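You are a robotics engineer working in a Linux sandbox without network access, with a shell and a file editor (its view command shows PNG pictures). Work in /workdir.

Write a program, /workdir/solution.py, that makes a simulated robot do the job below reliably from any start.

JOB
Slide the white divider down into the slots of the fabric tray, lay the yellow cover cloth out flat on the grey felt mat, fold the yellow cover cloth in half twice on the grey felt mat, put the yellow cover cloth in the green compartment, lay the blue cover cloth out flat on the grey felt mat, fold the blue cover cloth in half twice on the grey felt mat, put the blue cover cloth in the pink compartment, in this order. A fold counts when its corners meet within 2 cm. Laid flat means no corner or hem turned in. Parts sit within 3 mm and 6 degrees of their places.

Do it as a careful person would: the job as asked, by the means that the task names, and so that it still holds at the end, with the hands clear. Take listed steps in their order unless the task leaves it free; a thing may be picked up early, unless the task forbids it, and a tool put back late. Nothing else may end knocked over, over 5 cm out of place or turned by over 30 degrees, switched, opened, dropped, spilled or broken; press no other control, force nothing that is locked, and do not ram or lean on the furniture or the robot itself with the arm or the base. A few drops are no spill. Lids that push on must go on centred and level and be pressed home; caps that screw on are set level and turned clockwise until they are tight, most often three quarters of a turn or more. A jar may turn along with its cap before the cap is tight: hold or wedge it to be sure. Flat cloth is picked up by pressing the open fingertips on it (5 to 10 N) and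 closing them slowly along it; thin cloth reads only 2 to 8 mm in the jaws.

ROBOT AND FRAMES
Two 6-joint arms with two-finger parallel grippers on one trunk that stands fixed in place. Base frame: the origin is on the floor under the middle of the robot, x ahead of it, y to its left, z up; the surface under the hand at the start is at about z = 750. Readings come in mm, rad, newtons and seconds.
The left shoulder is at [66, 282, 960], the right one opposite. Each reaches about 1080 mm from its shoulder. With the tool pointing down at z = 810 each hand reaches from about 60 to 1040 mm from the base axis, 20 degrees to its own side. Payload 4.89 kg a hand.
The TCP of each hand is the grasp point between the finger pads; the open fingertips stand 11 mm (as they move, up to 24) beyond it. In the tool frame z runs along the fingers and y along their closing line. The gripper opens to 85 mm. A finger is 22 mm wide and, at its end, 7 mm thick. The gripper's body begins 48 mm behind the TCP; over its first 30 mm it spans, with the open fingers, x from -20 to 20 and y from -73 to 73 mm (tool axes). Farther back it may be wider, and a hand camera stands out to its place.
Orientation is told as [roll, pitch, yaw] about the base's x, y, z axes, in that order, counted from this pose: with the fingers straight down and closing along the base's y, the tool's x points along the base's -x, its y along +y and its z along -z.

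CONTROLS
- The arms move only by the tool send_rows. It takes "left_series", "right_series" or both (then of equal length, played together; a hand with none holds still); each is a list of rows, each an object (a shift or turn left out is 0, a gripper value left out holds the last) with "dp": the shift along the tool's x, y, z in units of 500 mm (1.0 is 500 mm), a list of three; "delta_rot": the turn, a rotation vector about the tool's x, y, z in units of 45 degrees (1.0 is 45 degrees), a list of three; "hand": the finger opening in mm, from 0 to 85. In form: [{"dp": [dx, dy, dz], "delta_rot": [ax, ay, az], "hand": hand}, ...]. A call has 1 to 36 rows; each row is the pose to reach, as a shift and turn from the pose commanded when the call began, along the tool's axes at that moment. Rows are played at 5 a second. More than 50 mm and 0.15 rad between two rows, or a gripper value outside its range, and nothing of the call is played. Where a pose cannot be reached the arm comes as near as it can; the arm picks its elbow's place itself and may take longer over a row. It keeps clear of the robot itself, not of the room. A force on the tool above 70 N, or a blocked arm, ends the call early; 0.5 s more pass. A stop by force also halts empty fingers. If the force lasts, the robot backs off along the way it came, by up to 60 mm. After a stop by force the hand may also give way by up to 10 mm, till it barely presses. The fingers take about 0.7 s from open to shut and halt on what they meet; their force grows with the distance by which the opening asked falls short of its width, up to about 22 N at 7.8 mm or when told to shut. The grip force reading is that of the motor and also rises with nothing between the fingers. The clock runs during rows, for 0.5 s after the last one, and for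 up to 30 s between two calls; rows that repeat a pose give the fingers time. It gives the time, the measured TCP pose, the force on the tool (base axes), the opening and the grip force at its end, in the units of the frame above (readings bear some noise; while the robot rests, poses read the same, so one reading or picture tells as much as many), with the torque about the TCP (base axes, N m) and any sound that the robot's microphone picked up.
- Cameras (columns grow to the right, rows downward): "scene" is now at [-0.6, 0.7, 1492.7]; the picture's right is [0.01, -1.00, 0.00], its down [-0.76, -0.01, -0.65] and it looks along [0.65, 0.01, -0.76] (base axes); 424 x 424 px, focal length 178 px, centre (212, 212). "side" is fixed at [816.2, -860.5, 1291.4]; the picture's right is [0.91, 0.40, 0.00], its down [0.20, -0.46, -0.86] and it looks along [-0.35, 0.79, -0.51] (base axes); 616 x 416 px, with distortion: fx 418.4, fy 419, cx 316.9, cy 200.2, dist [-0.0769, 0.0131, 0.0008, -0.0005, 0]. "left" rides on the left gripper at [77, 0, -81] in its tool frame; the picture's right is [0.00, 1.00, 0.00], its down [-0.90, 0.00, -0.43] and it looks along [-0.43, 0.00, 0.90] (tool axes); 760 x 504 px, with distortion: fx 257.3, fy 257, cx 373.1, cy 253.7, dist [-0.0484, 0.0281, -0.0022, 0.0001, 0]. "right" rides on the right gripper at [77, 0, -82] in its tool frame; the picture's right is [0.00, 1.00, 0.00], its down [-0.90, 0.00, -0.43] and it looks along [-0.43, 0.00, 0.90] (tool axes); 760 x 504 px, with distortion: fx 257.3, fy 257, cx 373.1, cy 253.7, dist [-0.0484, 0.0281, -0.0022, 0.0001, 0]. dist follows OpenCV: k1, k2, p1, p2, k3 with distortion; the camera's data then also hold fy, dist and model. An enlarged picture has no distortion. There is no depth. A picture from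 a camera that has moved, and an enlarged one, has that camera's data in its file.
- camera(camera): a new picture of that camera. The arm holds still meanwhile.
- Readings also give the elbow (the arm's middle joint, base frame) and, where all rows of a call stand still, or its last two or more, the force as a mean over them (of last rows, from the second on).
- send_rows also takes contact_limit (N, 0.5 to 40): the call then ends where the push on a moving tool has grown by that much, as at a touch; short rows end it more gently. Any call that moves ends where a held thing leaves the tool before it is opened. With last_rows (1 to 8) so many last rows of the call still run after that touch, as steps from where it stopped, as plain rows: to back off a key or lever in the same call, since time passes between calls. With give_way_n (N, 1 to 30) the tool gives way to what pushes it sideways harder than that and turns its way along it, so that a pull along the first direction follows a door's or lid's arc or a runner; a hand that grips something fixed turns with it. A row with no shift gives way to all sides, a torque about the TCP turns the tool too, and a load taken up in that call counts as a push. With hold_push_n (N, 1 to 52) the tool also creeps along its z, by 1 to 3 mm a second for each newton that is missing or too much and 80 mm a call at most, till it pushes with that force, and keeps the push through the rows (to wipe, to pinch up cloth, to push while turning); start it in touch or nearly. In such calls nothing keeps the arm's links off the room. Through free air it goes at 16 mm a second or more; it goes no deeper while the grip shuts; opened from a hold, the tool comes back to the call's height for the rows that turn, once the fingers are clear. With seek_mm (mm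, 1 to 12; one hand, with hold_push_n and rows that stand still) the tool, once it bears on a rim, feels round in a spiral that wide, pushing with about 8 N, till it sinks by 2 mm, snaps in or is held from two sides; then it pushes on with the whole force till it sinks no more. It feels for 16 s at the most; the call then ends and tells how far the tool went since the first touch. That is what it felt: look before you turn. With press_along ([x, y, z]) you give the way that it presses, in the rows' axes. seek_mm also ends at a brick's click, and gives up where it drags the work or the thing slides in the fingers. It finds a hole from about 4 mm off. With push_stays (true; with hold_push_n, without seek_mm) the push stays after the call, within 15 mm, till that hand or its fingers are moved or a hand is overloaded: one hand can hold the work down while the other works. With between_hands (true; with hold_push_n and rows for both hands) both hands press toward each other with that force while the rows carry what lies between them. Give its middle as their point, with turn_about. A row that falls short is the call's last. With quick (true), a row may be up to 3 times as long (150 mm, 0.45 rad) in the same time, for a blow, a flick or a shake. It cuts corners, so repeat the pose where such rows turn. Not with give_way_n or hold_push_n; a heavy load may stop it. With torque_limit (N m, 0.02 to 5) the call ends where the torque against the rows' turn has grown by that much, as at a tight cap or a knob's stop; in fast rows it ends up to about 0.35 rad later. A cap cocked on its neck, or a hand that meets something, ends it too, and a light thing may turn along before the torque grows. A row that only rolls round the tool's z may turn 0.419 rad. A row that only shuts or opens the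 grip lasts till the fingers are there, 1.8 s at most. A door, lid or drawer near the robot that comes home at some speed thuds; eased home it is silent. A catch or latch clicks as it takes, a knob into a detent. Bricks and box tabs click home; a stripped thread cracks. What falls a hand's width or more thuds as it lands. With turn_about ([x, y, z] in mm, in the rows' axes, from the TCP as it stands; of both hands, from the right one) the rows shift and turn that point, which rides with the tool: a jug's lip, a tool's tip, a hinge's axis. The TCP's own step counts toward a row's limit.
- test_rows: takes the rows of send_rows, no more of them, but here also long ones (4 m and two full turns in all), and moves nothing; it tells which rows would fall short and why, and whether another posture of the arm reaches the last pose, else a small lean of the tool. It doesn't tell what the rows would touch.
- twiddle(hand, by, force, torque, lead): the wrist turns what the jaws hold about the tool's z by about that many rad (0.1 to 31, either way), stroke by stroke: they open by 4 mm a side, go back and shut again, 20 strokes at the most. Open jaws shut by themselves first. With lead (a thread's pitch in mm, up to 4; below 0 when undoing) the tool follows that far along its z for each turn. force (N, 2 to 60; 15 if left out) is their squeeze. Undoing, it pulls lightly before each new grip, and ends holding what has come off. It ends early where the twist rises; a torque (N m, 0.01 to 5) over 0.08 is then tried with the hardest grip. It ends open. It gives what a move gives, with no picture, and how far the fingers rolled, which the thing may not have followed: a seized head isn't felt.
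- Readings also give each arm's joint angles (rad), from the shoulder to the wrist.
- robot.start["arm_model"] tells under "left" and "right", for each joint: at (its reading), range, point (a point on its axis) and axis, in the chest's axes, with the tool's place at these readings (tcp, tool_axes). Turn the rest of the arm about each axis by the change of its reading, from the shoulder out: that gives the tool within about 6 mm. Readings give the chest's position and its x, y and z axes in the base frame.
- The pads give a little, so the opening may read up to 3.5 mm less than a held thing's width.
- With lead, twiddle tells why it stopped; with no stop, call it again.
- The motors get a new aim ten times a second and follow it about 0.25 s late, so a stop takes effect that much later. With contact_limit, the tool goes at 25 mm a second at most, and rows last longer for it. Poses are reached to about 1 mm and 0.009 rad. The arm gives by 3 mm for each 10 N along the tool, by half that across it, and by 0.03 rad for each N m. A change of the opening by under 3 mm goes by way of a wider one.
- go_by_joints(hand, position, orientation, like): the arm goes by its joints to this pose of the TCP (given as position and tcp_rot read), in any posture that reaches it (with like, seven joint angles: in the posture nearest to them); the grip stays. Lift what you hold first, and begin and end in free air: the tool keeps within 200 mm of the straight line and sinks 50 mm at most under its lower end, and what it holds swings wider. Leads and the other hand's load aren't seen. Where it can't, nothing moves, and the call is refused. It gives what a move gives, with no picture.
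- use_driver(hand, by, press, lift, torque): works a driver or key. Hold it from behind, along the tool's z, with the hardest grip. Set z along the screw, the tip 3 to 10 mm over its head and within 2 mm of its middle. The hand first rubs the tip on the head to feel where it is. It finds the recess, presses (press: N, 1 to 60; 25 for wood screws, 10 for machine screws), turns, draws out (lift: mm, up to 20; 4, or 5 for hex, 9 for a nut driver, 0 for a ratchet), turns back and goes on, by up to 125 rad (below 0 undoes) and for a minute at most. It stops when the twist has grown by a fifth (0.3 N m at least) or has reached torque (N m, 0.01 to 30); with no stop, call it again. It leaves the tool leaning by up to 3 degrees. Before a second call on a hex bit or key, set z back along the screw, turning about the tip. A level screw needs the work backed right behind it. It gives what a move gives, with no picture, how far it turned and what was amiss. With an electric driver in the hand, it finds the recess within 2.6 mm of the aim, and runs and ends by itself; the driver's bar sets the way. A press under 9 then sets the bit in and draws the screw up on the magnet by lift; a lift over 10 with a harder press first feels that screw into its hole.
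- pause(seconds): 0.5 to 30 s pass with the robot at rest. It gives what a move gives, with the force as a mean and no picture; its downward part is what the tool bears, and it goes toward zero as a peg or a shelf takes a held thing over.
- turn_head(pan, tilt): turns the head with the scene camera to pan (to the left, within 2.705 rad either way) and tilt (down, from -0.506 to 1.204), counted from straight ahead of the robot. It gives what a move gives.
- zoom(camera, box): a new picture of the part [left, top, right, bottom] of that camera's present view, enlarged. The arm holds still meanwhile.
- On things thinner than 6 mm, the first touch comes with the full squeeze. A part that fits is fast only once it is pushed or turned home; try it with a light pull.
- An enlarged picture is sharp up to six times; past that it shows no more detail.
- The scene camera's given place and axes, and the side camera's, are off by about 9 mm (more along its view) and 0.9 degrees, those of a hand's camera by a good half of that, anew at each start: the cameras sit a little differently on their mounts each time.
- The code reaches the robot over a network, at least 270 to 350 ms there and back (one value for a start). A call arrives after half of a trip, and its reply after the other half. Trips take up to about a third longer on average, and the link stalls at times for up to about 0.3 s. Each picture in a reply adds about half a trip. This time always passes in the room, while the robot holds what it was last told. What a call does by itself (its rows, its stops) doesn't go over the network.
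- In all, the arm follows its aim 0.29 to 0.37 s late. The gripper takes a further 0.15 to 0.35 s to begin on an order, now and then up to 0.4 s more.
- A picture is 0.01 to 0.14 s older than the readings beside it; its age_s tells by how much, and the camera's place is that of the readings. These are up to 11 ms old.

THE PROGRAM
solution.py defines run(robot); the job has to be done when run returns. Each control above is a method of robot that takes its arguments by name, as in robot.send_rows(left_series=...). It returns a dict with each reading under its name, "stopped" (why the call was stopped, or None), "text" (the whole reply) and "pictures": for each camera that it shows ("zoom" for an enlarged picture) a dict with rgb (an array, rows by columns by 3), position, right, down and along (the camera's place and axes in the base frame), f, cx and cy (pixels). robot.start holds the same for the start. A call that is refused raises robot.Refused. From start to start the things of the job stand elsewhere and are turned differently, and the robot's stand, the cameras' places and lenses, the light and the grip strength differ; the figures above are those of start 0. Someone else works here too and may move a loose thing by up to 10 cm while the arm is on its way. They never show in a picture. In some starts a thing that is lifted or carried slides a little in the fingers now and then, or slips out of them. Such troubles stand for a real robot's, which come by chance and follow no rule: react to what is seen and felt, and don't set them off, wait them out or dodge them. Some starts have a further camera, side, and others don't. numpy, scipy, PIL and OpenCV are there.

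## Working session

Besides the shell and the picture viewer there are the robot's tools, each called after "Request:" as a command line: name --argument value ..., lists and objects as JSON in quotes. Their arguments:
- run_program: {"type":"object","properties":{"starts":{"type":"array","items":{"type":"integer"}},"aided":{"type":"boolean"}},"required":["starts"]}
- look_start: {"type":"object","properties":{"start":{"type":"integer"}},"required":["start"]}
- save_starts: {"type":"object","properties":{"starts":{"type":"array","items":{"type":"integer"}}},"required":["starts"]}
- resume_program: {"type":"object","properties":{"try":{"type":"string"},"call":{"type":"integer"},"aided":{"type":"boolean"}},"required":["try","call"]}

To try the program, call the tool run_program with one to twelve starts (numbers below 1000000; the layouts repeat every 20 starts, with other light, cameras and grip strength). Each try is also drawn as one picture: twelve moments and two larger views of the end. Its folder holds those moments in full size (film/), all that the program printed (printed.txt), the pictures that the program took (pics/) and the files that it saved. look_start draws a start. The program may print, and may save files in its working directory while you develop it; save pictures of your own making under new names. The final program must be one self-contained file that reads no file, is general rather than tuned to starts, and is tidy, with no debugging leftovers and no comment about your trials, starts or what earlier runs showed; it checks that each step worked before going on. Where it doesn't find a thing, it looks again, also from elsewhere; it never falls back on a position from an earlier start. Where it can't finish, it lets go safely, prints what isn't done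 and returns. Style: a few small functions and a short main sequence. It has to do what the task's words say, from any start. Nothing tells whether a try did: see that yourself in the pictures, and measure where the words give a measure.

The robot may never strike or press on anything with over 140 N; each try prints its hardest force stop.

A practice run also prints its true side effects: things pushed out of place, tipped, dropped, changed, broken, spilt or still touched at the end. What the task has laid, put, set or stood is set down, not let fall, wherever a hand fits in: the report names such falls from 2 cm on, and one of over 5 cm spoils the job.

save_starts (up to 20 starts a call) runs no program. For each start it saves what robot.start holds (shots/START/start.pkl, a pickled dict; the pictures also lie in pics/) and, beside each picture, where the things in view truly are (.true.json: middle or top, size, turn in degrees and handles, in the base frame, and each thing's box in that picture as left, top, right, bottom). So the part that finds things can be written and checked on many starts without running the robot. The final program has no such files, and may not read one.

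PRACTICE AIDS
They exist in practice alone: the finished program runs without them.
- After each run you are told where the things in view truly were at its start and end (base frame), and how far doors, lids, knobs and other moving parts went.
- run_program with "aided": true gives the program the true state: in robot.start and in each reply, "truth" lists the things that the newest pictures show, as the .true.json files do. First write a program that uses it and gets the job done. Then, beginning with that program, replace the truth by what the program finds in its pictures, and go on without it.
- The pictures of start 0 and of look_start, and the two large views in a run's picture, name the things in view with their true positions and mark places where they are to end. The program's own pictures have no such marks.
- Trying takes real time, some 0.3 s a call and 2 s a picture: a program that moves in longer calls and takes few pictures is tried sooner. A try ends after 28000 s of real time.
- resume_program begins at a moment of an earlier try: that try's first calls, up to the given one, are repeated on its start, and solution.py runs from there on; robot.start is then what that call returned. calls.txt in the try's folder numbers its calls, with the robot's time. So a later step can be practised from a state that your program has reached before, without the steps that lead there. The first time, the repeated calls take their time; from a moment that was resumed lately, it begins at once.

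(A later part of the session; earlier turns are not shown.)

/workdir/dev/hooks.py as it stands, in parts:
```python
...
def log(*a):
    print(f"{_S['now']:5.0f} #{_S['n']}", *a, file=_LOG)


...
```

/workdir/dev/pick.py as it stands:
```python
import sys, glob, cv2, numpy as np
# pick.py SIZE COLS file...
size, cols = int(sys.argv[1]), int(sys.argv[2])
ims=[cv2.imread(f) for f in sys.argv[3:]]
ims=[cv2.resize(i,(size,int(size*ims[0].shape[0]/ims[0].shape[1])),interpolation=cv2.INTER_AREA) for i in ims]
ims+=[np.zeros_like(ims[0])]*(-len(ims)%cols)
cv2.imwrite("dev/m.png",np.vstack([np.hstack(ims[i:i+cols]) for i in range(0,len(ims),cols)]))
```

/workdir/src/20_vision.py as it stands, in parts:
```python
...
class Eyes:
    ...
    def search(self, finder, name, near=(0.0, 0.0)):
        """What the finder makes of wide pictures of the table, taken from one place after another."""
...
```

Request:
run_program --starts '[0,1,2,3,4,5,6,7,8,9,10,11]' --aided true

```text
start 0: the program ran to its end; ended at 511 s after 184 calls; force stops 0; side effects: none; picture: runs/034_start0/film.png
truly, at the start (base frame, mm): white divider middle [593.0, -469.0, 779.0], turned 9.0 degrees; yellow cover cloth middle [556.0, 307.0, 767.0], its own corners [[517.0, 301.0, 752.0], [540.0, 397.0, 751.0], [505.0, 247.0, 774.0], [600.0, 181.0, 751.0]], 27% lying open; grey felt mat top [625.0, -15.0, 754.0], turned -90.0 degrees; green compartment top [723.0, -315.0, 757.0], turned -90.0 degrees; blue cover cloth middle [750.0, 308.0, 766.0], its own corners [[645.0, 335.0, 751.0], [712.0, 268.0, 751.0], [785.0, 182.0, 751.0], [804.0, 389.0, 751.0]], 35% lying open; pink compartment top [544.0, -315.0, 757.0], turned -90.0 degrees; fabric tray middle [633.0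, -315.0, 770.0], turned -90.0 degrees; slotted stand middle [593.0, -469.0, 760.0], turned -81.0 degrees; light switch rocker middle [1036.0, 200.0, 1143.0], turned to 7.0 degrees (shut -7.0, open 7.0)
truly, at the end (base frame, mm): white divider middle [593.0, -469.0, 779.0], turned 9.0 degrees; yellow cover cloth middle [610.0, -1.0, 757.0], its own corners [[736.0, 146.0, 756.0], [468.0, 123.0, 755.0], [484.0, -137.0, 756.0], [752.0, -130.0, 755.0]], 94% lying open; grey felt mat top [625.0, -15.0, 754.0], turned -90.0 degrees; green compartment top [723.0, -315.0, 757.0], turned -90.0 degrees; blue cover cloth middle [750.0, 308.0, 766.0], its own corners [[645.0, 335.0, 751.0], [712.0, 268.0, 751.0], [785.0, 182.0, 751.0], [804.0, 389.0, 751.0]], 35% lying open; pink compartment top [544.0, -315.0, 757.0], turned -90.0 degrees; fabric tray middle [633.0, -315.0, 770.0], turned -90.0 degrees
truly, parts that move: light switch rocker turns from -7 (shut) to 7 (open) degrees: 7 at the start, 7 to 7 on the way, 7 at the end

start 1: the program ran to its end; ended at 533 s after 193 calls; force stops 0; side effects: none; picture: runs/034_start1/film.png
truly, at the start (base frame, mm): white divider middle [688.0, -492.0, 779.0], turned -10.0 degrees; yellow cover cloth middle [556.0, 307.0, 767.0], its own corners [[517.0, 301.0, 752.0], [539.0, 397.0, 751.0], [505.0, 247.0, 774.0], [600.0, 182.0, 751.0]], 27% lying open; grey felt mat top [625.0, -15.0, 754.0], turned -90.0 degrees; green compartment top [723.0, -315.0, 757.0], turned -90.0 degrees; blue cover cloth middle [750.0, 308.0, 766.0], its own corners [[645.0, 336.0, 751.0], [712.0, 268.0, 751.0], [785.0, 183.0, 751.0], [804.0, 389.0, 751.0]], 35% lying open; pink compartment top [544.0,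 -315.0, 757.0], turned -90.0 degrees; fabric tray middle [633.0, -315.0, 770.0], turned -90.0 degrees; slotted stand middle [688.0, -492.0, 760.0], turned -100.0 degrees
truly, at the end (base frame, mm): white divider middle [688.0, -492.0, 779.0], turned -10.0 degrees; yellow cover cloth middle [556.0, 307.0, 767.0], its own corners [[517.0, 301.0, 752.0], [539.0, 397.0, 751.0], [505.0, 247.0, 773.0], [600.0, 182.0, 751.0]], 27% lying open; grey felt mat top [625.0, -15.0, 754.0], turned -90.0 degrees; green compartment top [723.0, -315.0, 757.0], turned -90.0 degrees; blue cover cloth middle [634.0, -20.0, 757.0], its own corners [[767.0, 107.0, 755.0], [500.0, 118.0, 755.0], [501.0, -160.0, 756.0], [772.0, -140.0, 755.0]], 94% lying open; pink compartment top [544.0, -315.0, 757.0], turned -90.0 degrees; fabric tray middle [633.0, -315.0, 770.0], turned -90.0 degrees
truly, parts that move: light switch rocker turns from -7 (shut) to 7 (open) degrees: 7 at the start, 7 to 7 on the way, 7 at the end; door lever turns from 0 (shut) to 40 (open) degrees: -0 at the start, -0 to -0 on the way, -0 at the end

start 2: the program ran to its end; ended at 538 s after 192 calls; force stops 0; side effects: none; picture: runs/034_start2/film.png
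truly, at the start (base frame, mm): white divider middle [615.0, -475.0, 779.0], turned -13.0 degrees; yellow cover cloth middle [556.0, 307.0, 767.0], its own corners [[517.0, 301.0, 752.0], [540.0, 397.0, 751.0], [505.0, 247.0, 774.0], [600.0, 181.0, 751.0]], 27% lying open; grey felt mat top [625.0, -15.0, 754.0], turned -90.0 degrees; green compartment top [723.0, -315.0, 757.0], turned -90.0 degrees; blue cover cloth middle [750.0, 308.0, 766.0], its own corners [[645.0, 335.0, 751.0], [712.0, 268.0, 751.0], [785.0, 182.0, 751.0], [804.0, 389.0, 751.0]], 35% lying open; pink compartment top [544.0, -315.0, 757.0], turned -90.0 degrees; fabric tray middle [633.0, -315.0, 770.0], turned -90.0 degrees; slotted stand middle [615.0, -475.0, 760.0], turned -103.0 degrees; light switch rocker middle [1036.0, 200.0, 1143.0], turned to 7.0 degrees (shut -7.0, open 7.0)
truly, at the end (base frame, mm): white divider middle [615.0, -475.0, 779.0], turned -13.0 degrees; yellow cover cloth middle [608.0, -16.0, 757.0], its own corners [[470.0, 112.0, 762.0], [494.0, -134.0, 755.0], [748.0, -148.0, 761.0], [720.0, 111.0, 755.0]], 92% lying open; grey felt mat top [625.0, -15.0, 754.0], turned -90.0 degrees; green compartment top [723.0, -315.0, 757.0], turned -90.0 degrees; blue cover cloth middle [750.0, 308.0, 766.0], its own corners [[645.0, 335.0, 751.0], [712.0, 268.0, 751.0], [785.0, 182.0, 751.0], [804.0, 389.0, 751.0]], 35% lying open; pink compartment top [544.0, -315.0, 757.0], turned -90.0 degrees; fabric tray middle [633.0, -315.0, 770.0], turned -90.0 degrees
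truly, parts that move: light switch rocker turns from -7 (shut) to 7 (open) degrees: 7 at the start, 7 to 7 on the way, 7 at the end

start 3: the program ran to its end; ended at 505 s after 195 calls; force stops 0; side effects: none; picture: runs/034_start3/film.png
truly, at the start (base frame, mm): white divider middle [711.0, -483.0, 779.0], turned 28.0 degrees; yellow cover cloth middle [556.0, 307.0, 767.0], its own corners [[517.0, 301.0, 752.0], [540.0, 397.0, 751.0], [505.0, 247.0, 774.0], [600.0, 181.0, 751.0]], 27% lying open; grey felt mat top [625.0, -15.0, 754.0], turned -90.0 degrees; green compartment top [723.0, -315.0, 757.0], turned -90.0 degrees; blue cover cloth middle [750.0, 308.0, 766.0], its own corners [[645.0, 335.0, 751.0], [712.0, 268.0, 751.0], [785.0, 182.0, 751.0], [804.0, 389.0, 751.0]], 35% lying open; pink compartment top [544.0, -315.0, 757.0], turned -90.0 degrees; fabric tray middle [633.0, -315.0, 770.0], turned -90.0 degrees; slotted stand middle [711.0, -483.0, 760.0], turned -62.0 degrees; light switch rocker middle [1036.0, 200.0, 1143.0], turned to 7.0 degrees (shut -7.0, open 7.0)
truly, at the end (base frame, mm): white divider middle [711.0, -483.0, 779.0], turned 28.0 degrees; yellow cover cloth middle [556.0, 307.0, 767.0], its own corners [[517.0, 301.0, 752.0], [540.0, 397.0, 751.0], [505.0, 246.0, 773.0], [600.0, 181.0, 751.0]], 27% lying open; grey felt mat top [625.0, -15.0, 754.0], turned -90.0 degrees; green compartment top [723.0, -315.0, 757.0], turned -90.0 degrees; blue cover cloth middle [602.0, -11.0, 758.0], its own corners [[465.0, -110.0, 770.0], [714.0, -152.0, 757.0], [754.0, 103.0, 755.0], [485.0, 122.0, 755.0]], 87% lying open; pink compartment top [544.0, -315.0, 757.0], turned -90.0 degrees;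 fabric tray middle [633.0, -315.0, 770.0], turned -90.0 degrees
truly, parts that move: light switch rocker turns from -7 (shut) to 7 (open) degrees: 7 at the start, 7 to 7 on the way, 7 at the end; door lever turns from 0 (shut) to 40 (open) degrees: -0 at the start, -0 to -0 on the way, -0 at the end

start 4: the program ran to its end; ended at 500 s after 174 calls; force stops 0; side effects: none; picture: runs/034_start4/film.png
truly, at the start (base frame, mm): white divider middle [536.0, -478.0, 779.0], turned -3.0 degrees; yellow cover cloth middle [556.0, 307.0, 767.0], its own corners [[517.0, 301.0, 752.0], [540.0, 397.0, 751.0], [505.0, 247.0, 774.0], [600.0, 181.0, 751.0]], 27% lying open; grey felt mat top [625.0, -15.0, 754.0], turned -90.0 degrees; green compartment top [723.0, -315.0, 757.0], turned -90.0 degrees; blue cover cloth middle [750.0, 308.0, 766.0], its own corners [[645.0, 335.0, 751.0], [712.0, 268.0, 751.0], [785.0, 182.0, 751.0], [804.0, 389.0, 751.0]], 35% lying open; pink compartment top [544.0, -315.0, 757.0], turned -90.0 degrees; fabric tray middle [633.0, -315.0, 770.0], turned -90.0 degrees; slotted stand middle [536.0, -478.0, 760.0], turned -93.0 degrees
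truly, at the end (base frame, mm): white divider middle [536.0, -478.0, 779.0], turned -3.0 degrees; yellow cover cloth middle [649.0, -17.0, 758.0], its own corners [[525.0, 124.0, 758.0], [518.0, -150.0, 759.0], [771.0, -132.0, 766.0], [783.0, 97.0, 755.0]], 87% lying open; grey felt mat top [625.0, -15.0, 754.0], turned -90.0 degrees; green compartment top [723.0, -315.0, 757.0], turned -90.0 degrees; blue cover cloth middle [750.0, 308.0, 766.0], its own corners [[645.0, 335.0, 751.0], [712.0, 268.0, 751.0], [785.0, 182.0, 751.0], [804.0, 389.0, 751.0]], 35% lying open; pink compartment top [544.0, -315.0, 757.0], turned -90.0 degrees; fabric tray middle [633.0, -315.0, 770.0], turned -90.0 degrees
truly, parts that move: light switch rocker turns from -7 (shut) to 7 (open) degrees: 7 at the start, 7 to 7 on the way, 7 at the end

start 5: the program ran to its end; ended at 487 s after 173 calls; force stops 0; side effects: none; picture: runs/034_start5/film.png
truly, at the start (base frame, mm): white divider middle [593.0, -465.0, 779.0], turned -12.0 degrees; yellow cover cloth middle [556.0, 307.0, 767.0], its own corners [[517.0, 301.0, 752.0], [540.0, 397.0, 751.0], [505.0, 247.0, 774.0], [600.0, 181.0, 751.0]], 27% lying open; grey felt mat top [625.0, -15.0, 754.0], turned -90.0 degrees; green compartment top [723.0, -315.0, 757.0], turned -90.0 degrees; blue cover cloth middle [750.0, 308.0, 766.0], its own corners [[645.0, 335.0, 751.0], [712.0, 268.0, 751.0], [785.0, 182.0, 751.0], [804.0, 389.0, 751.0]], 35% lying open; pink compartment top [544.0, -315.0, 757.0], turned -90.0 degrees; fabric tray middle [633.0, -315.0, 770.0], turned -90.0 degrees
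truly, at the end (base frame, mm): white divider middle [593.0, -465.0, 779.0], turned -12.0 degrees; yellow cover cloth middle [556.0, 307.0, 767.0], its own corners [[517.0, 301.0, 752.0], [540.0, 397.0, 751.0], [505.0, 246.0, 773.0], [600.0, 181.0, 751.0]], 27% lying open; grey felt mat top [625.0, -15.0, 754.0], turned -90.0 degrees; green compartment top [723.0, -315.0, 757.0], turned -90.0 degrees; blue cover cloth middle [642.0, -15.0, 767.0], its own corners [[485.0, 50.0, 767.0], [632.0, 53.0, 768.0], [742.0, -150.0, 765.0], [635.0, 13.0, 763.0]], 39% lying open; pink compartment top [544.0, -315.0, 757.0], turned -90.0 degrees; fabric tray middle [633.0, -315.0, 770.0], turned -90.0 degrees
truly, parts that move: light switch rocker turns from -7 (shut) to 7 (open) degrees: 7 at the start, 7 to 7 on the way, 7 at the end; door lever turns from 0 (shut) to 40 (open) degrees: -0 at the start, -0 to -0 on the way, -0 at the end

start 6: the program ran to its end; ended at 506 s after 181 calls; force stops 0; side effects: none; picture: runs/034_start6/film.png
truly, at the start (base frame, mm): white divider middle [673.0, -464.0, 779.0], turned 16.0 degrees; yellow cover cloth middle [556.0, 307.0, 767.0], its own corners [[517.0, 301.0, 752.0], [540.0, 397.0, 751.0], [505.0, 247.0, 774.0], [600.0, 181.0, 751.0]], 27% lying open; grey felt mat top [625.0, -15.0, 754.0], turned -90.0 degrees; green compartment top [723.0, -315.0, 757.0], turned -90.0 degrees; blue cover cloth middle [750.0, 308.0, 766.0], its own corners [[645.0, 335.0, 751.0], [712.0, 268.0, 751.0], [785.0, 182.0, 751.0], [804.0, 389.0, 751.0]], 35% lying open; pink compartment top [544.0, -315.0, 757.0], turned -90.0 degrees; fabric tray middle [633.0, -315.0, 770.0], turned -90.0 degrees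; slotted stand middle [673.0, -464.0, 760.0], turned -74.0 degrees; light switch rocker middle [1036.0, 200.0, 1143.0], turned to 7.0 degrees (shut -7.0, open 7.0)
truly, at the end (base frame, mm): white divider middle [673.0, -464.0, 779.0], turned 16.0 degrees; yellow cover cloth middle [657.0, -38.0, 756.0], its own corners [[794.0, 100.0, 755.0], [519.0, 100.0, 755.0], [525.0, -172.0, 768.0], [792.0, -173.0, 766.0]], 98% lying open; grey felt mat top [625.0, -15.0, 754.0], turned -90.0 degrees; green compartment top [723.0, -315.0, 757.0], turned -90.0 degrees; blue cover cloth middle [750.0, 308.0, 766.0], its own corners [[645.0, 335.0, 751.0], [712.0, 268.0, 751.0], [785.0, 182.0, 751.0], [804.0, 389.0, 751.0]], 35% lying open; pink compartment top [544.0, -315.0, 757.0], turned -90.0 degrees; fabric tray middle [633.0, -315.0, 770.0], turned -90.0 degrees
truly, parts that move: light switch rocker turns from -7 (shut) to 7 (open) degrees: 7 at the start, 7 to 7 on the way, 7 at the end

start 7: the program ran to its end; ended at 491 s after 160 calls; force stops 0; side effects: none; picture: runs/034_start7/film.png
truly, at the start (base frame, mm): white divider middle [620.0, -488.0, 779.0], turned 6.0 degrees; yellow cover cloth middle [556.0, 307.0, 767.0], its own corners [[517.0, 301.0, 752.0], [540.0, 397.0, 751.0], [505.0, 247.0, 774.0], [600.0, 181.0, 751.0]], 27% lying open; grey felt mat top [625.0, -15.0, 754.0], turned -90.0 degrees; green compartment top [723.0, -315.0, 757.0], turned -90.0 degrees; blue cover cloth middle [750.0, 308.0, 766.0], its own corners [[645.0, 335.0, 751.0], [712.0, 268.0, 751.0], [785.0, 182.0, 751.0], [804.0, 389.0, 751.0]], 35% lying open; pink compartment top [544.0, -315.0, 757.0], turned -90.0 degrees;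 fabric tray middle [633.0, -315.0, 770.0], turned -90.0 degrees; light switch rocker middle [1036.0, 200.0, 1143.0], turned to 7.0 degrees (shut -7.0, open 7.0); slotted stand middle [620.0, -488.0, 760.0], turned -84.0 degrees
truly, at the end (base frame, mm): white divider middle [620.0, -488.0, 779.0], turned 6.0 degrees; yellow cover cloth middle [556.0, 307.0, 767.0], its own corners [[517.0, 301.0, 752.0], [540.0, 397.0, 751.0], [505.0, 246.0, 773.0], [600.0, 181.0, 751.0]], 27% lying open; grey felt mat top [625.0, -15.0, 754.0], turned -90.0 degrees; green compartment top [723.0, -315.0, 757.0], turned -90.0 degrees; blue cover cloth middle [583.0, -6.0, 756.0], its own corners [[462.0, 133.0, 755.0], [442.0, -137.0, 760.0], [701.0, -144.0, 768.0], [724.0, 126.0, 755.0]], 96% lying open; pink compartment top [544.0, -315.0, 757.0], turned -90.0 degrees; fabric tray middle [633.0, -315.0, 770.0], turned -90.0 degrees
truly, parts that move: light switch rocker turns from -7 (shut) to 7 (open) degrees: 7 at the start, 7 to 7 on the way, 7 at the end; door lever turns from 0 (shut) to 40 (open) degrees: -0 at the start, -0 to -0 on the way, -0 at the end

start 8: the program ran to its end; ended at 479 s after 167 calls; force stops 0; side effects: none; picture: runs/034_start8/film.png
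truly, at the start (base frame, mm): white divider middle [727.0, -492.0, 779.0], turned -39.0 degrees; yellow cover cloth middle [556.0, 307.0, 767.0], its own corners [[517.0, 301.0, 752.0], [540.0, 397.0, 751.0], [505.0, 247.0, 774.0], [600.0, 181.0, 751.0]], 27% lying open; grey felt mat top [625.0, -15.0, 754.0], turned -90.0 degrees; green compartment top [723.0, -315.0, 757.0], turned -90.0 degrees; blue cover cloth middle [750.0, 308.0, 766.0], its own corners [[645.0, 335.0, 751.0], [712.0, 268.0, 751.0], [785.0, 182.0, 751.0], [804.0, 389.0, 751.0]], 35% lying open; pink compartment top [544.0, -315.0, 757.0], turned -90.0 degrees; fabric tray middle [633.0, -315.0, 770.0], turned -90.0 degrees; light switch rocker middle [1036.0, 200.0, 1143.0], turned to 7.0 degrees (shut -7.0, open 7.0); slotted stand middle [727.0, -492.0, 760.0], turned -129.0 degrees
truly, at the end (base frame, mm): white divider middle [727.0, -492.0, 779.0], turned -39.0 degrees; yellow cover cloth middle [608.0, -79.0, 756.0], its own corners [[468.0, 43.0, 768.0], [488.0, -220.0, 771.0], [756.0, -204.0, 755.0], [731.0, 70.0, 755.0]], 98% lying open; grey felt mat top [625.0, -15.0, 754.0], turned -90.0 degrees; green compartment top [723.0, -315.0, 757.0], turned -90.0 degrees; blue cover cloth middle [750.0, 308.0, 766.0], its own corners [[645.0, 335.0, 751.0], [712.0, 268.0, 751.0], [785.0, 182.0, 751.0], [804.0, 389.0, 751.0]], 35% lying open; pink compartment top [544.0, -315.0, 757.0], turned -90.0 degrees; fabric tray middle [633.0, -315.0, 770.0], turned -90.0 degrees
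truly, parts that move: light switch rocker turns from -7 (shut) to 7 (open) degrees: 7 at the start, 7 to 7 on the way, 7 at the end

start 9: the program ran to its end; ended at 489 s after 177 calls; force stops 0; side effects: none; picture: runs/034_start9/film.png
truly, at the start (base frame, mm): white divider middle [547.0, -490.0, 779.0], turned 24.0 degrees; yellow cover cloth middle [556.0, 307.0, 767.0], its own corners [[517.0, 301.0, 752.0], [540.0, 397.0, 751.0], [505.0, 247.0, 774.0], [600.0, 181.0, 751.0]], 27% lying open; grey felt mat top [625.0, -15.0, 754.0], turned -90.0 degrees; green compartment top [723.0, -315.0, 757.0], turned -90.0 degrees; blue cover cloth middle [750.0, 308.0, 766.0], its own corners [[645.0, 335.0, 751.0], [712.0, 268.0, 751.0], [785.0, 182.0, 751.0], [804.0, 389.0, 751.0]], 35% lying open; pink compartment top [544.0, -315.0, 757.0], turned -90.0 degrees; fabric tray middle [633.0, -315.0, 770.0], turned -90.0 degrees
truly, at the end (base frame, mm): white divider middle [547.0, -490.0, 779.0], turned 24.0 degrees; yellow cover cloth middle [556.0, 307.0, 767.0], its own corners [[517.0, 301.0, 752.0], [540.0, 397.0, 751.0], [505.0, 246.0, 773.0], [600.0, 181.0, 751.0]], 27% lying open; grey felt mat top [625.0, -15.0, 754.0], turned -90.0 degrees; green compartment top [723.0, -315.0, 757.0], turned -90.0 degrees; blue cover cloth middle [635.0, -8.0, 760.0], its own corners [[770.0, -136.0, 766.0], [764.0, 115.0, 760.0], [521.0, 83.0, 766.0], [518.0, -127.0, 755.0]], 83% lying open; pink compartment top [544.0, -315.0, 757.0], turned -90.0 degrees; fabric tray middle [633.0, -315.0, 770.0], turned -90.0 degrees
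truly, parts that move: light switch rocker turns from -7 (shut) to 7 (open) degrees: 7 at the start, 7 to 7 on the way, 7 at the end

start 10: the program ran to its end; ended at 530 s after 187 calls; force stops 0; side effects: none; picture: runs/034_start10/film.png
truly, at the start (base frame, mm): white divider middle [629.0, -497.0, 779.0], turned 21.0 degrees; yellow cover cloth middle [556.0, 307.0, 767.0], its own corners [[517.0, 301.0, 752.0], [540.0, 397.0, 751.0], [505.0, 247.0, 774.0], [600.0, 181.0, 751.0]], 27% lying open; grey felt mat top [625.0, -15.0, 754.0], turned -90.0 degrees; green compartment top [723.0, -315.0, 757.0], turned -90.0 degrees; blue cover cloth middle [750.0, 308.0, 766.0], its own corners [[645.0, 335.0, 751.0], [712.0, 268.0, 751.0], [785.0, 182.0, 751.0], [804.0, 389.0, 751.0]], 35% lying open; pink compartment top [544.0, -315.0, 757.0], turned -90.0 degrees; fabric tray middle [633.0, -315.0, 770.0], turned -90.0 degrees; slotted stand middle [629.0, -497.0, 760.0], turned -69.0 degrees; light switch rocker middle [1036.0, 200.0, 1143.0], turned to 7.0 degrees (shut -7.0, open 7.0)
truly, at the end (base frame, mm): white divider middle [629.0, -497.0, 779.0], turned 21.0 degrees; yellow cover cloth middle [645.0, -24.0, 756.0], its own corners [[778.0, 117.0, 757.0], [514.0, 111.0, 769.0], [508.0, -164.0, 755.0], [767.0, -151.0, 755.0]], 100% lying open; grey felt mat top [625.0, -15.0, 754.0], turned -90.0 degrees; green compartment top [723.0, -315.0, 757.0], turned -90.0 degrees; blue cover cloth middle [750.0, 308.0, 766.0], its own corners [[645.0, 335.0, 751.0], [712.0, 268.0, 751.0], [785.0, 182.0, 751.0], [804.0, 389.0, 751.0]], 35% lying open; pink compartment top [544.0, -315.0, 757.0], turned -90.0 degrees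; fabric tray middle [633.0, -315.0, 770.0], turned -90.0 degrees
truly, parts that move: light switch rocker turns from -7 (shut) to 7 (open) degrees: 7 at the start, 7 to 7 on the way, 7 at the end

start 11: the program ran to its end; ended at 480 s after 176 calls; force stops 1, the hardest at 70 N; side effects: none; picture: runs/034_start11/film.png
truly, at the start (base frame, mm): white divider middle [610.0, -517.0, 779.0], turned 8.0 degrees; yellow cover cloth middle [556.0, 307.0, 767.0], its own corners [[517.0, 301.0, 752.0], [540.0, 397.0, 751.0], [505.0, 247.0, 774.0], [600.0, 181.0, 751.0]], 27% lying open; grey felt mat top [625.0, -15.0, 754.0], turned -90.0 degrees; green compartment top [723.0, -315.0, 757.0], turned -90.0 degrees; blue cover cloth middle [750.0, 308.0, 766.0], its own corners [[645.0, 335.0, 751.0], [712.0, 268.0, 751.0], [785.0, 182.0, 751.0], [804.0, 389.0, 751.0]], 35% lying open; pink compartment top [544.0, -315.0, 757.0], turned -90.0 degrees; fabric tray middle [633.0, -315.0, 770.0], turned -90.0 degrees; slotted stand middle [610.0, -517.0, 760.0], turned -82.0 degrees; light switch rocker middle [1036.0, 200.0, 1143.0], turned to 7.0 degrees (shut -7.0, open 7.0)
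truly, at the end (base frame, mm): white divider middle [610.0, -517.0, 779.0], turned 8.0 degrees; yellow cover cloth middle [556.0, 307.0, 767.0], its own corners [[517.0, 301.0, 752.0], [540.0, 397.0, 751.0], [505.0, 247.0, 774.0], [600.0, 181.0, 751.0]], 27% lying open; grey felt mat top [625.0, -15.0, 754.0], turned -90.0 degrees; green compartment top [723.0, -315.0, 757.0], turned -90.0 degrees; blue cover cloth middle [674.0, 5.0, 759.0], its own corners [[610.0, 156.0, 773.0], [521.0, -80.0, 763.0], [777.0, -156.0, 756.0], [714.0, 95.0, 766.0]], 79% lying open; pink compartment top [544.0, -315.0, 757.0], turned -90.0 degrees; fabric tray middle [633.0, -315.0, 770.0], turned -90.0 degrees
truly, parts that move: light switch rocker turns from -7 (shut) to 7 (open) degrees: 7 at the start, 7 to 7 on the way, 7 at the end; door lever turns from 0 (shut) to 40 (open) degrees: -0 at the start, -0 to -0 on the way, -0 at the end
```

```bash
cd /workdir; cat > dev/data.py <<'E'
import sys,glob,re,json
run=sys.argv[1]
for d in sorted(glob.glob(f"runs/{run}_start*"), key=lambda d: int(re.search(r"start(\d+)", d).group(1))):
    L=open(d+"/log.txt").read().split("\n")
    seq=[re.search(r"after (\w+) A=([\d.]+)",l) for l in L if "SEEN" in l]
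    print(d[-7:], " ".join(m.group(1)[0]+m.group(2)[1:] for m in seq))
    for l in L:
        if "DATA" in l:
            j=json.loads(l.split("DATA ")[1]); print("   ",j['tag'],'v',j['v'],j['open'],'top',int(j['top']),'z',j['z'],'err',j['err'],'sh',j['short'],j['sides'])
        elif "!!" in l and "-v" in sys.argv: print("   ",l[:140])
E
python3 dev/data.py 034; grep -h "70\b.*N\|force" runs/034_start11/log.txt | head -3
```

```text
_start0 s.26 d.43 s.61 s.85 s.89 f.91 s.88 f.91 s.89 f.91 s.91 f.92 s.91 f.93
    R0 v 5 0.9 top 24 z [1, 1, 5, 3] err [2, 5, 22, 8] sh [3, 5, 3, 3] [263, 279, 236, 259]
    F0 v 6 0.92 top 15 z [1, 1, 1, 1] err [2, 5, 12, 7] sh [3, 5, 1, 1] [269, 278, 258, 258]
    R0 v 7 0.89 top 23 z [1, 1, 5, 4] err [1, 3, 6, 7] sh [1, 2, 5, 3] [254, 275, 256, 260]
    F0 v 8 0.91 top 21 z [1, 1, 6, 1] err [2, 3, 4, 23] sh [1, 2, 3, 7] [254, 275, 270, 263]
    R0 v 9 0.91 top 23 z [3, 1, 1, 1] err [14, 5, 3, 3] sh [3, 3, 4, 4] [248, 264, 257, 278]
    F0 v 10 0.93 top 19 z [1, 1, 1, 2] err [2, 3, 5, 9] sh [3, 4, 1, 2] [262, 278, 269, 265]
    R0 v 11 0.92 top 18 z [1, 3, 1, 2] err [1, 2, 2, 13] sh [2, 3, 1, 1] [257, 278, 263, 260]
    F0 v 12 0.93 top 17 z [1, 3, 1, 1] err [1, 1, 10, 15] sh [2, 2, 6, 1] [258, 277, 268, 264]
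    R0 v 13 0.92 top 25 z [1, 2, 7, 1] err [5, 3, 16, 3] sh [5, 3, 1, 3] [262, 280, 244, 271]
    F0 v 14 0.94 top 15 z [1, 2, 1, 2] err [4, 3, 7, 12] sh [4, 3, 3, 1] [261, 280, 266, 271]
_start1 s.33 d.47 s.71 s.93 f.93 s.91 f.92 s.93 f.95 s.90 f.91 s.92 f.94 s.92 f.94
    R1 v 4 0.95 top 22 z [1, 2, 9, 16] err [2, 3, 2, 14] sh [2, 2, 1, 3] [256, 276, 271, 257]
    F0 v 5 0.95 top 18 z [1, 2, 8, 6] err [2, 3, 2, 9] sh [2, 2, 1, 5] [258, 276, 272, 257]
    R1 v 6 0.91 top 19 z [8, 5, 1, 1] err [4, 4, 3, 4] sh [3, 3, 4, 4] [256, 281, 258, 263]
    F0 v 7 0.92 top 18 z [1, 1, 8, 5] err [13, 18, 4, 4] sh [0, 7, 3, 2] [263, 270, 257, 281]
    R1 v 8 0.94 top 16 z [1, 3, 10, 1] err [6, 4, 2, 6] sh [5, 4, 1, 3] [260, 282, 269, 259]
    F0 v 9 0.95 top 14 z [1, 3, 2, 3] err [5, 4, 2, 8] sh [4, 4, 3, 7] [262, 281, 273, 264]
    R1 v 10 0.89 top 20 z [1, 4, 1, 2] err [2, 4, 7, 4] sh [3, 2, 5, 4] [254, 281, 258, 260]
    F0 v 11 0.91 top 19 z [1, 3, 1, 1] err [2, 4, 16, 9] sh [3, 3, 2, 0] [259, 282, 261, 267]
    R1 v 12 0.92 top 16 z [1, 2, 1, 1] err [7, 4, 2, 5] sh [6, 4, 1, 2] [265, 282, 265, 259]
    F0 v 13 0.94 top 15 z [1, 2, 1, 3] err [6, 3, 2, 10] sh [5, 4, 4, 3] [259, 281, 276, 266]
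    R1 v 14 0.91 top 16 z [1, 1, 1, 1] err [7, 4, 2, 4] sh [7, 1, 4, 3] [259, 260, 264, 282]
    F0 v 15 0.94 top 14 z [1, 1, 1, 2] err [16, 8, 1, 3] sh [2, 3, 3, 3] [262, 266, 262, 281]
_start2 s.26 d.43 s.65 s.86 s.82 s.83 s.82 s.83 s.88 f.89 s.87 f.89 s.88 f.86
    R2 v 9 0.91 top 32 z [1, 9, 21, 1] err [3, 5, 16, 4] sh [6, 2, 9, 4] [278, 277, 238, 246]
    F0 v 10 0.92 top 25 z [1, 5, 1, 1] err [3, 5, 8, 3] sh [5, 4, 3, 4] [278, 277, 250, 245]
    R2 v 11 0.89 top 22 z [22, 1, 6, 1] err [15, 4, 5, 7] sh [8, 0, 4, 7] [240, 248, 258, 280]
    F0 v 12 0.91 top 21 z [21, 1, 6, 1] err [14, 20, 4, 2] sh [9, 11, 3, 4] [243, 252, 275, 277]
    R2 v 13 0.89 top 23 z [10, 1, 8, 1] err [1, 21, 8, 9] sh [1, 12, 2, 4] [262, 276, 253, 256]
    F0 v 14 0.92 top 20 z [7, 1, 8, 1] err [34, 21, 1, 62] sh [1, 13, 0, 50] [274, 241, 265, 307]
_start3 s.33 d.50 s.45 s.56 s.76 s.91 f.93 s.92 f.94 s.93 f.91 s.91 f.91 s.87 f.87
    R0 v 6 0.92 top 21 z [1, 4, 6, 2] err [7, 4, 6, 3] sh [5, 3, 2, 6] [254, 278, 265, 247]
    F1 v 7 0.93 top 13 z [1, 1, 4, 8] err [16, 8, 5, 4] sh [4, 5, 4, 4] [258, 268, 276, 271]
    R0 v 8 0.92 top 28 z [1, 1, 18, 8] err [10, 17, 13, 4] sh [6, 1, 6, 3] [274, 245, 258, 276]
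    F1 v 9 0.93 top 18 z [1, 1, 11, 8] err [6, 17, 9, 4] sh [5, 15, 5, 3] [274, 270, 264, 275]
    R0 v 10 0.93 top 22 z [5, 8, 1, 10] err [7, 21, 12, 7] sh [7, 3, 10, 3] [274, 263, 254, 280]
    F1 v 11 0.92 top 21 z [1, 1, 9, 5] err [31, 11, 8, 7] sh [3, 10, 5, 7] [254, 250, 280, 272]
    R0 v 12 0.91 top 21 z [5, 1, 1, 21] err [3, 4, 5, 11] sh [4, 4, 2, 0] [257, 280, 256, 251]
    F1 v 13 0.91 top 22 z [5, 1, 1, 19] err [4, 6, 13, 20] sh [4, 7, 10, 5] [248, 284, 275, 251]
    R0 v 14 0.87 top 21 z [6, 1, 19, 4] err [10, 12, 17, 1] sh [4, 12, 6, 1] [252, 254, 259, 260]
    F1 v 15 0.87 top 23 z [1, 1, 16, 3] err [13, 10, 16, 3] sh [2, 10, 6, 1] [256, 264, 256, 253]
_start4 s.26 d.45 s.62 s.81 s.78 s.93 f.94 s.92 f.92 s.90 f.82 s.88 f.88
    R1 v 6 0.92 top 18 z [10, 4, 11, 1] err [2, 5, 4, 4] sh [3, 0, 1, 4] [268, 270, 253, 279]
    F1 v 7 0.94 top 15 z [4, 1, 8, 1] err [8, 7, 5, 7] sh [6, 1, 4, 8] [274, 265, 253, 283]
    R1 v 8 0.93 top 19 z [7, 1, 19, 1] err [2, 3, 5, 5] sh [2, 6, 3, 1] [248, 275, 263, 271]
    F1 v 9 0.92 top 15 z [12, 1, 4, 1] err [5, 8, 3, 5] sh [2, 5, 4, 7] [267, 269, 256, 274]
    R1 v 10 0.9 top 19 z [9, 9, 15, 1] err [10, 10, 12, 5] sh [4, 1, 6, 6] [260, 256, 253, 280]
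    F1 v 11 0.83 top 34 z [1, 5, 8, 8] err [6, 7, 9, 39] sh [7, 6, 8, 11] [241, 279, 273, 210]
    R1 v 12 0.87 top 23 z [8, 6, 20, 1] err [17, 6, 12, 8] sh [4, 6, 1, 2] [257, 258, 256, 265]
    F1 v 13 0.87 top 28 z [4, 5, 12, 1] err [6, 4, 18, 8] sh [6, 4, 1, 0] [267, 273, 241, 248]
_start5 s.32 d.46 s.64 s.67 s.82 s.97 f.98 s.35 s.72 s.83 s.80 d.38
    R2 v 6 0.97 top 15 z [1, 3, 9, 1] err [14, 3, 7, 2] sh [3, 1, 5, 3] [269, 262, 277, 280]
    F1 v 7 0.97 top 11 z [10, 1, 1, 4] err [7, 2, 20, 2] sh [5, 3, 10, 2] [280, 279, 264, 273]
_start6 s.26 d.52 s.72 s.82 s.86 s.88 f.90 s.84 s.93 f.97 s.92 f.94 s.92 f.97
    R0 v 6 0.88 top 26 z [1, 19, 17, 1] err [8, 15, 6, 21] sh [9, 8, 2, 4] [271, 284, 254, 238]
    F2 v 7 0.9 top 24 z [1, 16, 17, 1] err [5, 9, 6, 30] sh [5, 5, 1, 2] [275, 276, 261, 244]
    R0 v 9 0.93 top 18 z [16, 6, 1, 18] err [7, 9, 0, 14] sh [1, 1, 2, 7] [253, 264, 270, 278]
    F2 v 10 0.98 top 16 z [14, 3, 1, 16] err [4, 3, 1, 7] sh [2, 1, 1, 2] [266, 275, 275, 275]
    R0 v 11 0.91 top 17 z [15, 4, 1, 16] err [3, 4, 9, 8] sh [1, 4, 1, 4] [257, 277, 261, 268]
    F2 v 12 0.94 top 15 z [13, 3, 1, 14] err [5, 4, 5, 10] sh [1, 3, 5, 4] [253, 274, 273, 277]
    R0 v 13 0.92 top 16 z [1, 16, 15, 8] err [3, 10, 3, 9] sh [4, 5, 2, 3] [264, 278, 260, 257]
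    F2 v 14 0.98 top 14 z [12, 1, 1, 14] err [4, 2, 1, 3] sh [2, 0, 3, 1] [267, 274, 275, 275]
_start7 s.33 d.54 s.75 s.83 s.86 s.45 s.90 f.91 s.90 f.96 s.92 f.96
    R1 v 7 0.91 top 25 z [21, 1, 4, 6] err [5, 5, 4, 6] sh [5, 1, 3, 4] [255, 261, 265, 282]
    F2 v 8 0.89 top 17 z [4, 6, 4, 5] err [4, 5, 10, 16] sh [4, 3, 0, 3] [250, 279, 250, 277]
    R1 v 9 0.91 top 18 z [1, 14, 16, 1] err [8, 4, 11, 1] sh [1, 5, 5, 3] [253, 259, 258, 282]
    F2 v 10 0.96 top 14 z [1, 6, 11, 1] err [5, 3, 7, 1] sh [2, 1, 4, 3] [260, 277, 269, 275]
    R1 v 11 0.92 top 15 z [1, 6, 14, 1] err [11, 3, 12, 1] sh [0, 2, 7, 3] [253, 271, 263, 280]
    F2 v 12 0.96 top 14 z [1, 6, 14, 1] err [8, 5, 10, 1] sh [2, 3, 5, 3] [256, 280, 271, 277]
_start8 s.26 d.43 s.61 s.81 s.88 f.92 s.91 f.96 s.86 s.88 f.94 s.92 f.99
    R2 v 5 0.89 top 26 z [13, 1, 6, 1] err [18, 6, 3, 7] sh [4, 5, 2, 7] [259, 237, 269, 282]
    F2 v 6 0.92 top 14 z [10, 1, 6, 1] err [11, 15, 1, 4] sh [6, 0, 1, 4] [272, 274, 252, 277]
    R2 v 7 0.93 top 24 z [11, 3, 15, 11] err [8, 4, 3, 14] sh [6, 4, 3, 7] [246, 279, 275, 253]
    F2 v 8 0.96 top 18 z [1, 11, 2, 9] err [10, 4, 3, 5] sh [1, 3, 3, 1] [276, 259, 275, 273]
    R2 v 10 0.88 top 25 z [18, 1, 1, 1] err [18, 5, 4, 6] sh [2, 0, 4, 6] [254, 240, 260, 280]
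    F2 v 11 0.94 top 16 z [13, 1, 1, 1] err [16, 11, 3, 4] sh [5, 3, 3, 4] [265, 272, 252, 277]
    R2 v 12 0.92 top 20 z [1, 13, 1, 15] err [0, 7, 4, 9] sh [1, 5, 5, 9] [258, 263, 278, 258]
    F2 v 13 0.98 top 24 z [1, 1, 14, 17] err [5, 4, 7, 14] sh [2, 3, 4, 1] [263, 278, 272, 282]
_start9 s.33 d.51 s.75 s.82 s.38 d.31 s.32 d.43 s.73 s.81 s.86 s.84
start10 s.26 d.44 s.67 s.94 f.97 s.91 f.98 s.89 f.95 s.83 s.86 f.95 s.90 f.98
    R1 v 4 0.95 top 19 z [1, 1, 4, 1] err [9, 2, 9, 3] sh [9, 5, 7, 2] [261, 280, 276, 263]
    F3 v 5 0.98 top 13 z [1, 1, 1, 1] err [5, 1, 7, 7] sh [5, 3, 8, 3] [263, 278, 274, 275]
    R1 v 6 0.92 top 20 z [5, 1, 1, 10] err [8, 4, 12, 19] sh [8, 5, 7, 0] [265, 281, 268, 247]
    F3 v 7 0.99 top 9 z [1, 1, 4, 1] err [27, 2, 6, 3] sh [14, 4, 5, 4] [276, 277, 274, 279]
    R1 v 8 0.89 top 16 z [1, 1, 1, 1] err [5, 12, 12, 6] sh [1, 2, 12, 8] [270, 259, 247, 277]
    F3 v 9 0.96 top 15 z [1, 1, 1, 2] err [15, 8, 7, 4] sh [8, 2, 8, 6] [276, 269, 259, 277]
    R1 v 11 0.86 top 20 z [1, 2, 1, 1] err [8, 5, 8, 8] sh [8, 4, 4, 0] [241, 271, 256, 262]
    F3 v 12 0.95 top 17 z [1, 2, 8, 1] err [2, 3, 14, 4] sh [3, 2, 11, 0] [260, 277, 273, 276]
    R1 v 13 0.9 top 21 z [1, 7, 11, 1] err [2, 31, 12, 3] sh [0, 4, 9, 4] [255, 244, 270, 283]
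    F3 v 14 1.0 top 15 z [1, 3, 15, 1] err [21, 5, 9, 2] sh [10, 1, 5, 2] [275, 274, 274, 281]
start11 s.33 d.45 s.69 s.82 s.78 s.84 s.79 d.44 s.36 d.33 s.34 s.79
  141 #58 !! stops so far: 1, the hardest at 70 N | stopped in row 2 (right hand): the force on the tool passed its limit at 70 N (th w=2.7,1.6
  143 #59 !! stops so far: 1, the hardest at 70 N w=2.7,1.6
  148 #60 !! stops so far: 1, the hardest at 70 N w=2.7,1.6
```

```bash
cd /workdir; python3 dev/pick.py 300 6 runs/034_start10/v0[2-9].jpg runs/034_start10/v1[0-4].jpg runs/034_start8/v1[23].jpg runs/034_start6/v1[34].jpg  runs/034_start5/v06.jpg runs/034_start2/v0[4-9].jpg; sed -n 1,14p runs/034_start11/log.txt | cut -c1-170
```

```text
   47 #24 SEEN v1 blue after start A=0.33 | open 0.35 top 803
   67 #32 PINCH draw True l[803, 371]y85o60 w2.9 g6
   90 #38 SEEN v2 blue after draw A=0.45 | open 0.45 top 789
  105 #44 PINCH spread True l[603, 70]y71o60 w3.5 g24 r[747, -143]y-57o60 w1.5 g24
  113 #46 STRETCH 285 w 3.5 1.5
  127 #51 SEEN v3 blue after spread A=0.69 | open 0.69 top 787
  140 #57 !! stopped in row 6 (right hand): the held thing left the tool; the commanded pose is now the measured one w=5.1,30.5
  141 #58 !! stops so far: 1, the hardest at 70 N | stopped in row 2 (right hand): the force on the tool passed its limit at 70 N (th w=2.7,1.6
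  143 #59 !! stops so far: 1, the hardest at 70 N w=2.7,1.6
  143 #59 PINCH spread True l[632, 147]y-60o42 w2.7 g24 r[548, -54]y30o60 w1.6 g23
  148 #60 !! stops so far: 1, the hardest at 70 N w=2.7,1.6
  150 #61 STRETCH 220 w 2.7 1.6
  156 #62 !! stops so far: 1, the hardest at 70 N w=2.7,1.6
  158 #63 !! stops so far: 1, the hardest at 70 N w=30.4,29.4
```

View /workdir/dev/m.png

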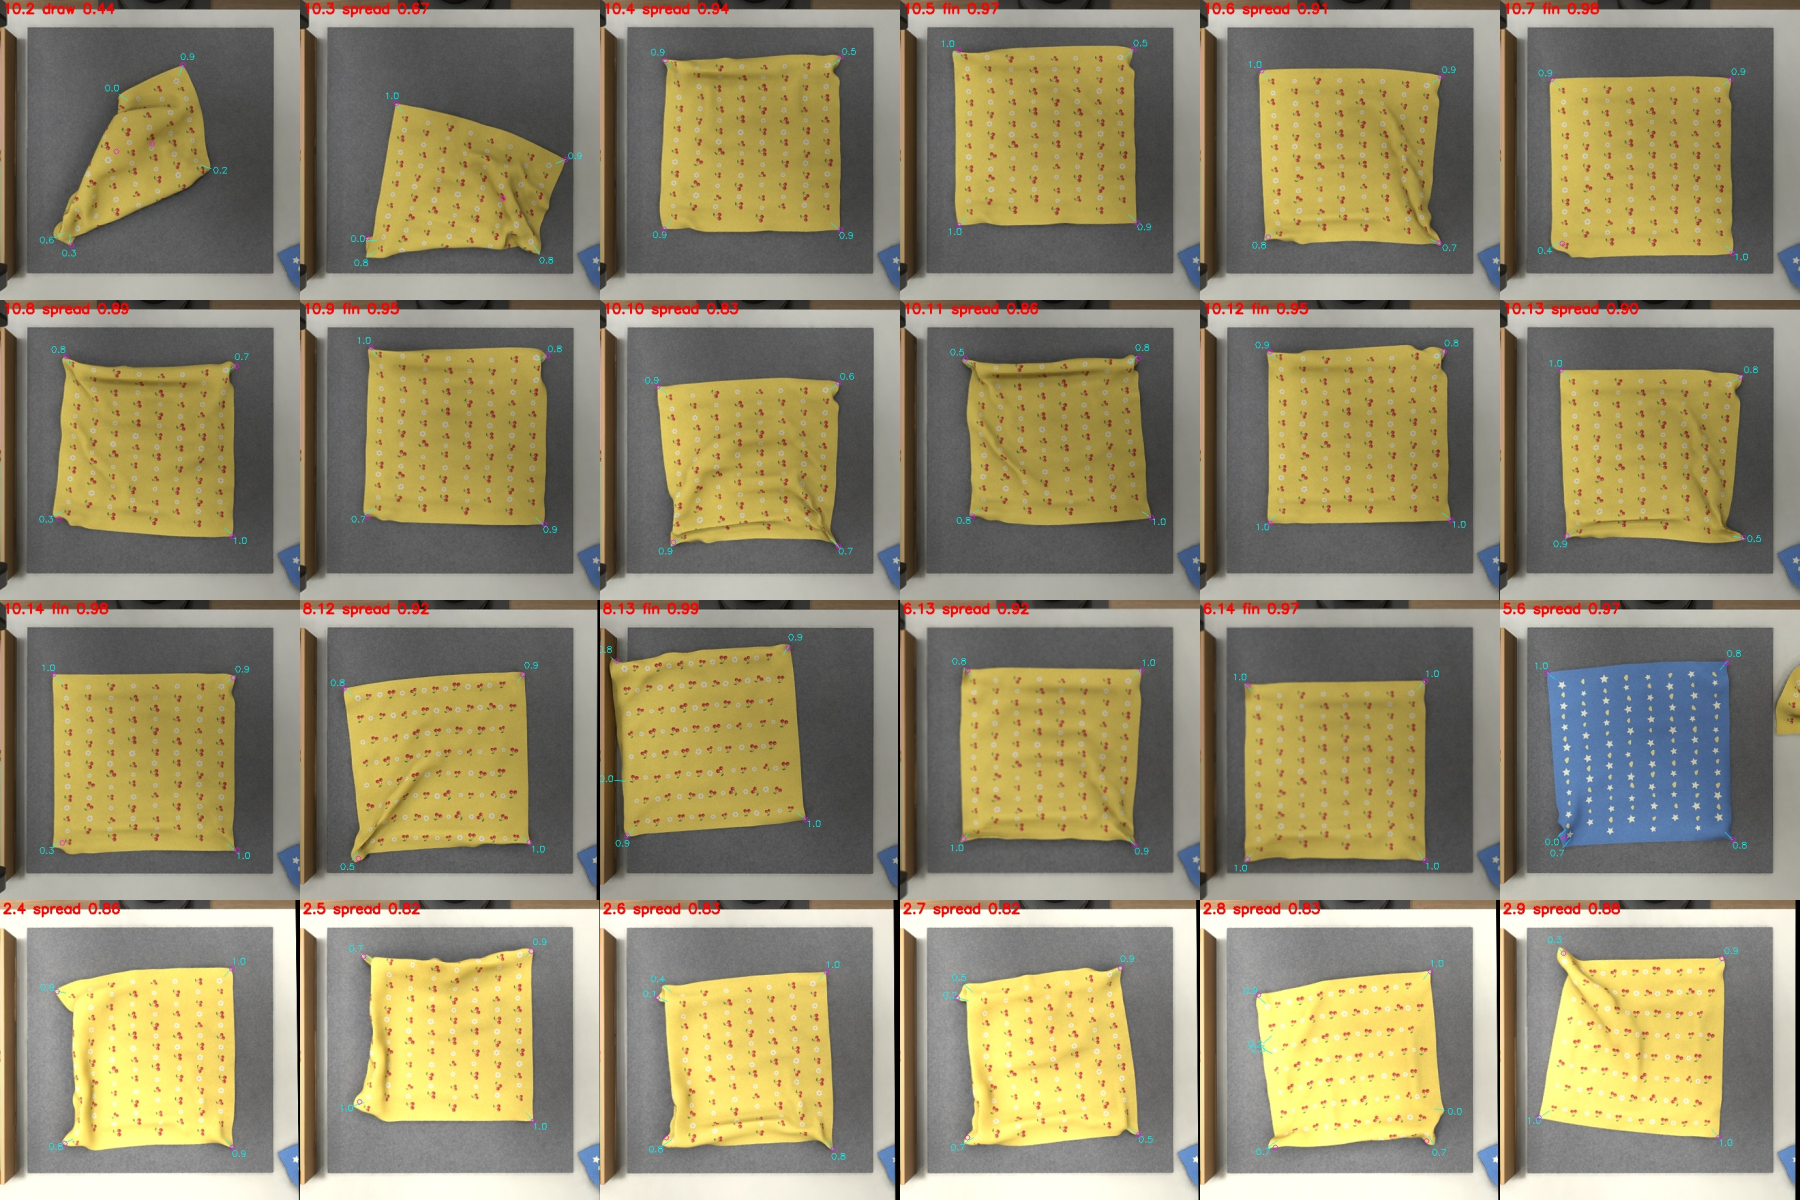

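```bash
cd /workdir; python3 dev/pick.py 260 7 runs/034_start9/v0[2-9].jpg runs/034_start9/v1[0-2].jpg runs/034_start11/v0[3-9].jpg runs/034_start11/v1[0-2].jpg runs/034_start5/v0[7-9].jpg runs/034_start5/v1[01].jpg runs/034_start7/v0[56].jpg; grep -h "PINCH\|STRETCH" runs/034_start9/log.txt runs/034_start5/log.txt | cut -c1-110 | awk '{$1="";$2=""; printf "%s%s", $0, ($0 ~ /STRETCH|draw/ ? "\n" : "")}'
```

```text
  PINCH draw True l[803, 372]y86o60 w2.8 g3
  PINCH spread True l[557, -45]y24o60 w3.7 g24 r[761, -135]y-36o60 w1.9 g24  STRETCH 243 w 3.7 1.9
  PINCH spread True l[718, -91]y-33o60 w2.6 g3 r[487, -126]y-126o60 w3.2 g7  STRETCH 237 w 2.6 3.2
  PINCH spread True l[748, 101]y37o60 w1.5 g23 r[497, 67]y-29o60 w2.5 g10  STRETCH 313 w 0.0 2.5
  PINCH draw True r[572, -136]y16o60 w2.4 g24
  PINCH spread True l[742, 101]y55o60 w6.0 g18 r[652, -113]y-61o60 w3.9 g24  STRETCH 268 w 5.6 3.9
  PINCH draw True r[629, -179]y-104o60 w2.8 g3
  PINCH spread True l[755, 84]y28o60 w2.4 g4 r[539, -17]y-14o60 w3.5 g24  STRETCH 263 w 2.4 3.5
  PINCH spread True l[475, 93]y-50o60 w3.3 g5 r[712, 42]y30o60 w3.2 g6  STRETCH 241 w 2.9 3.2
  PINCH spread True l[760, 103]y45o60 w2.7 g2 r[772, -126]y-51o60 w2.4 g24  STRETCH 246 w 2.7 2.4
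  PINCH spread True l[761, 111]y42o60 w2.2 g24 r[768, -127]y-53o60 w2.4 g24  STRETCH 243 w 2.2 2.4
  PINCH draw True l[804, 371]y85o60 w2.4 g11
  PINCH spread True l[528, -20]y30o60 w2.9 g28 r[750, -133]y-52o60 w2.3 g4  STRETCH 277 w 2.9 2.8
  PINCH spread True l[477, 127]y-44o60 w1.6 g28 r[480, -141]y52o60 w2.4 g28  STRETCH 296 w 1.6 2.4
  PINCH spread True l[616, 132]y60o60 w2.8 g5 r[705, -49]y-20o60 w2.6 g6  STRETCH 207 w 2.8 2.3
  PINCH spread True l[754, -103]y-44o60 w2.1 g11 r[512, -108]y-132o60 w2.8 g9  STRETCH 245 w 2.1 2.4
  PINCH spread True l[504, 93]y-44o60 w2.9 g7 r[514, -159]y49o60 w0.7 g28  STRETCH 258 w 2.9 0.2
  PINCH spread True l[579, -51]y20o60 w4.1 g10 r[780, -157]y-46o45 w2.7 g4  STRETCH 246 w 3.5 2.7
  PINCH spread True l[720, -95]y-36o60 w2.6 g4 r[488, -131]y-125o60 w2.3 g4  STRETCH 235 w 3.1 2.3
  PINCH spread True l[508, -92]y39o60 w2.7 g11 r[760, -120]y-39o60 w3.8 g5  STRETCH 263 w 2.7 3.8
  PINCH draw True l[497, 107]y125o60 w2.2 g28
```

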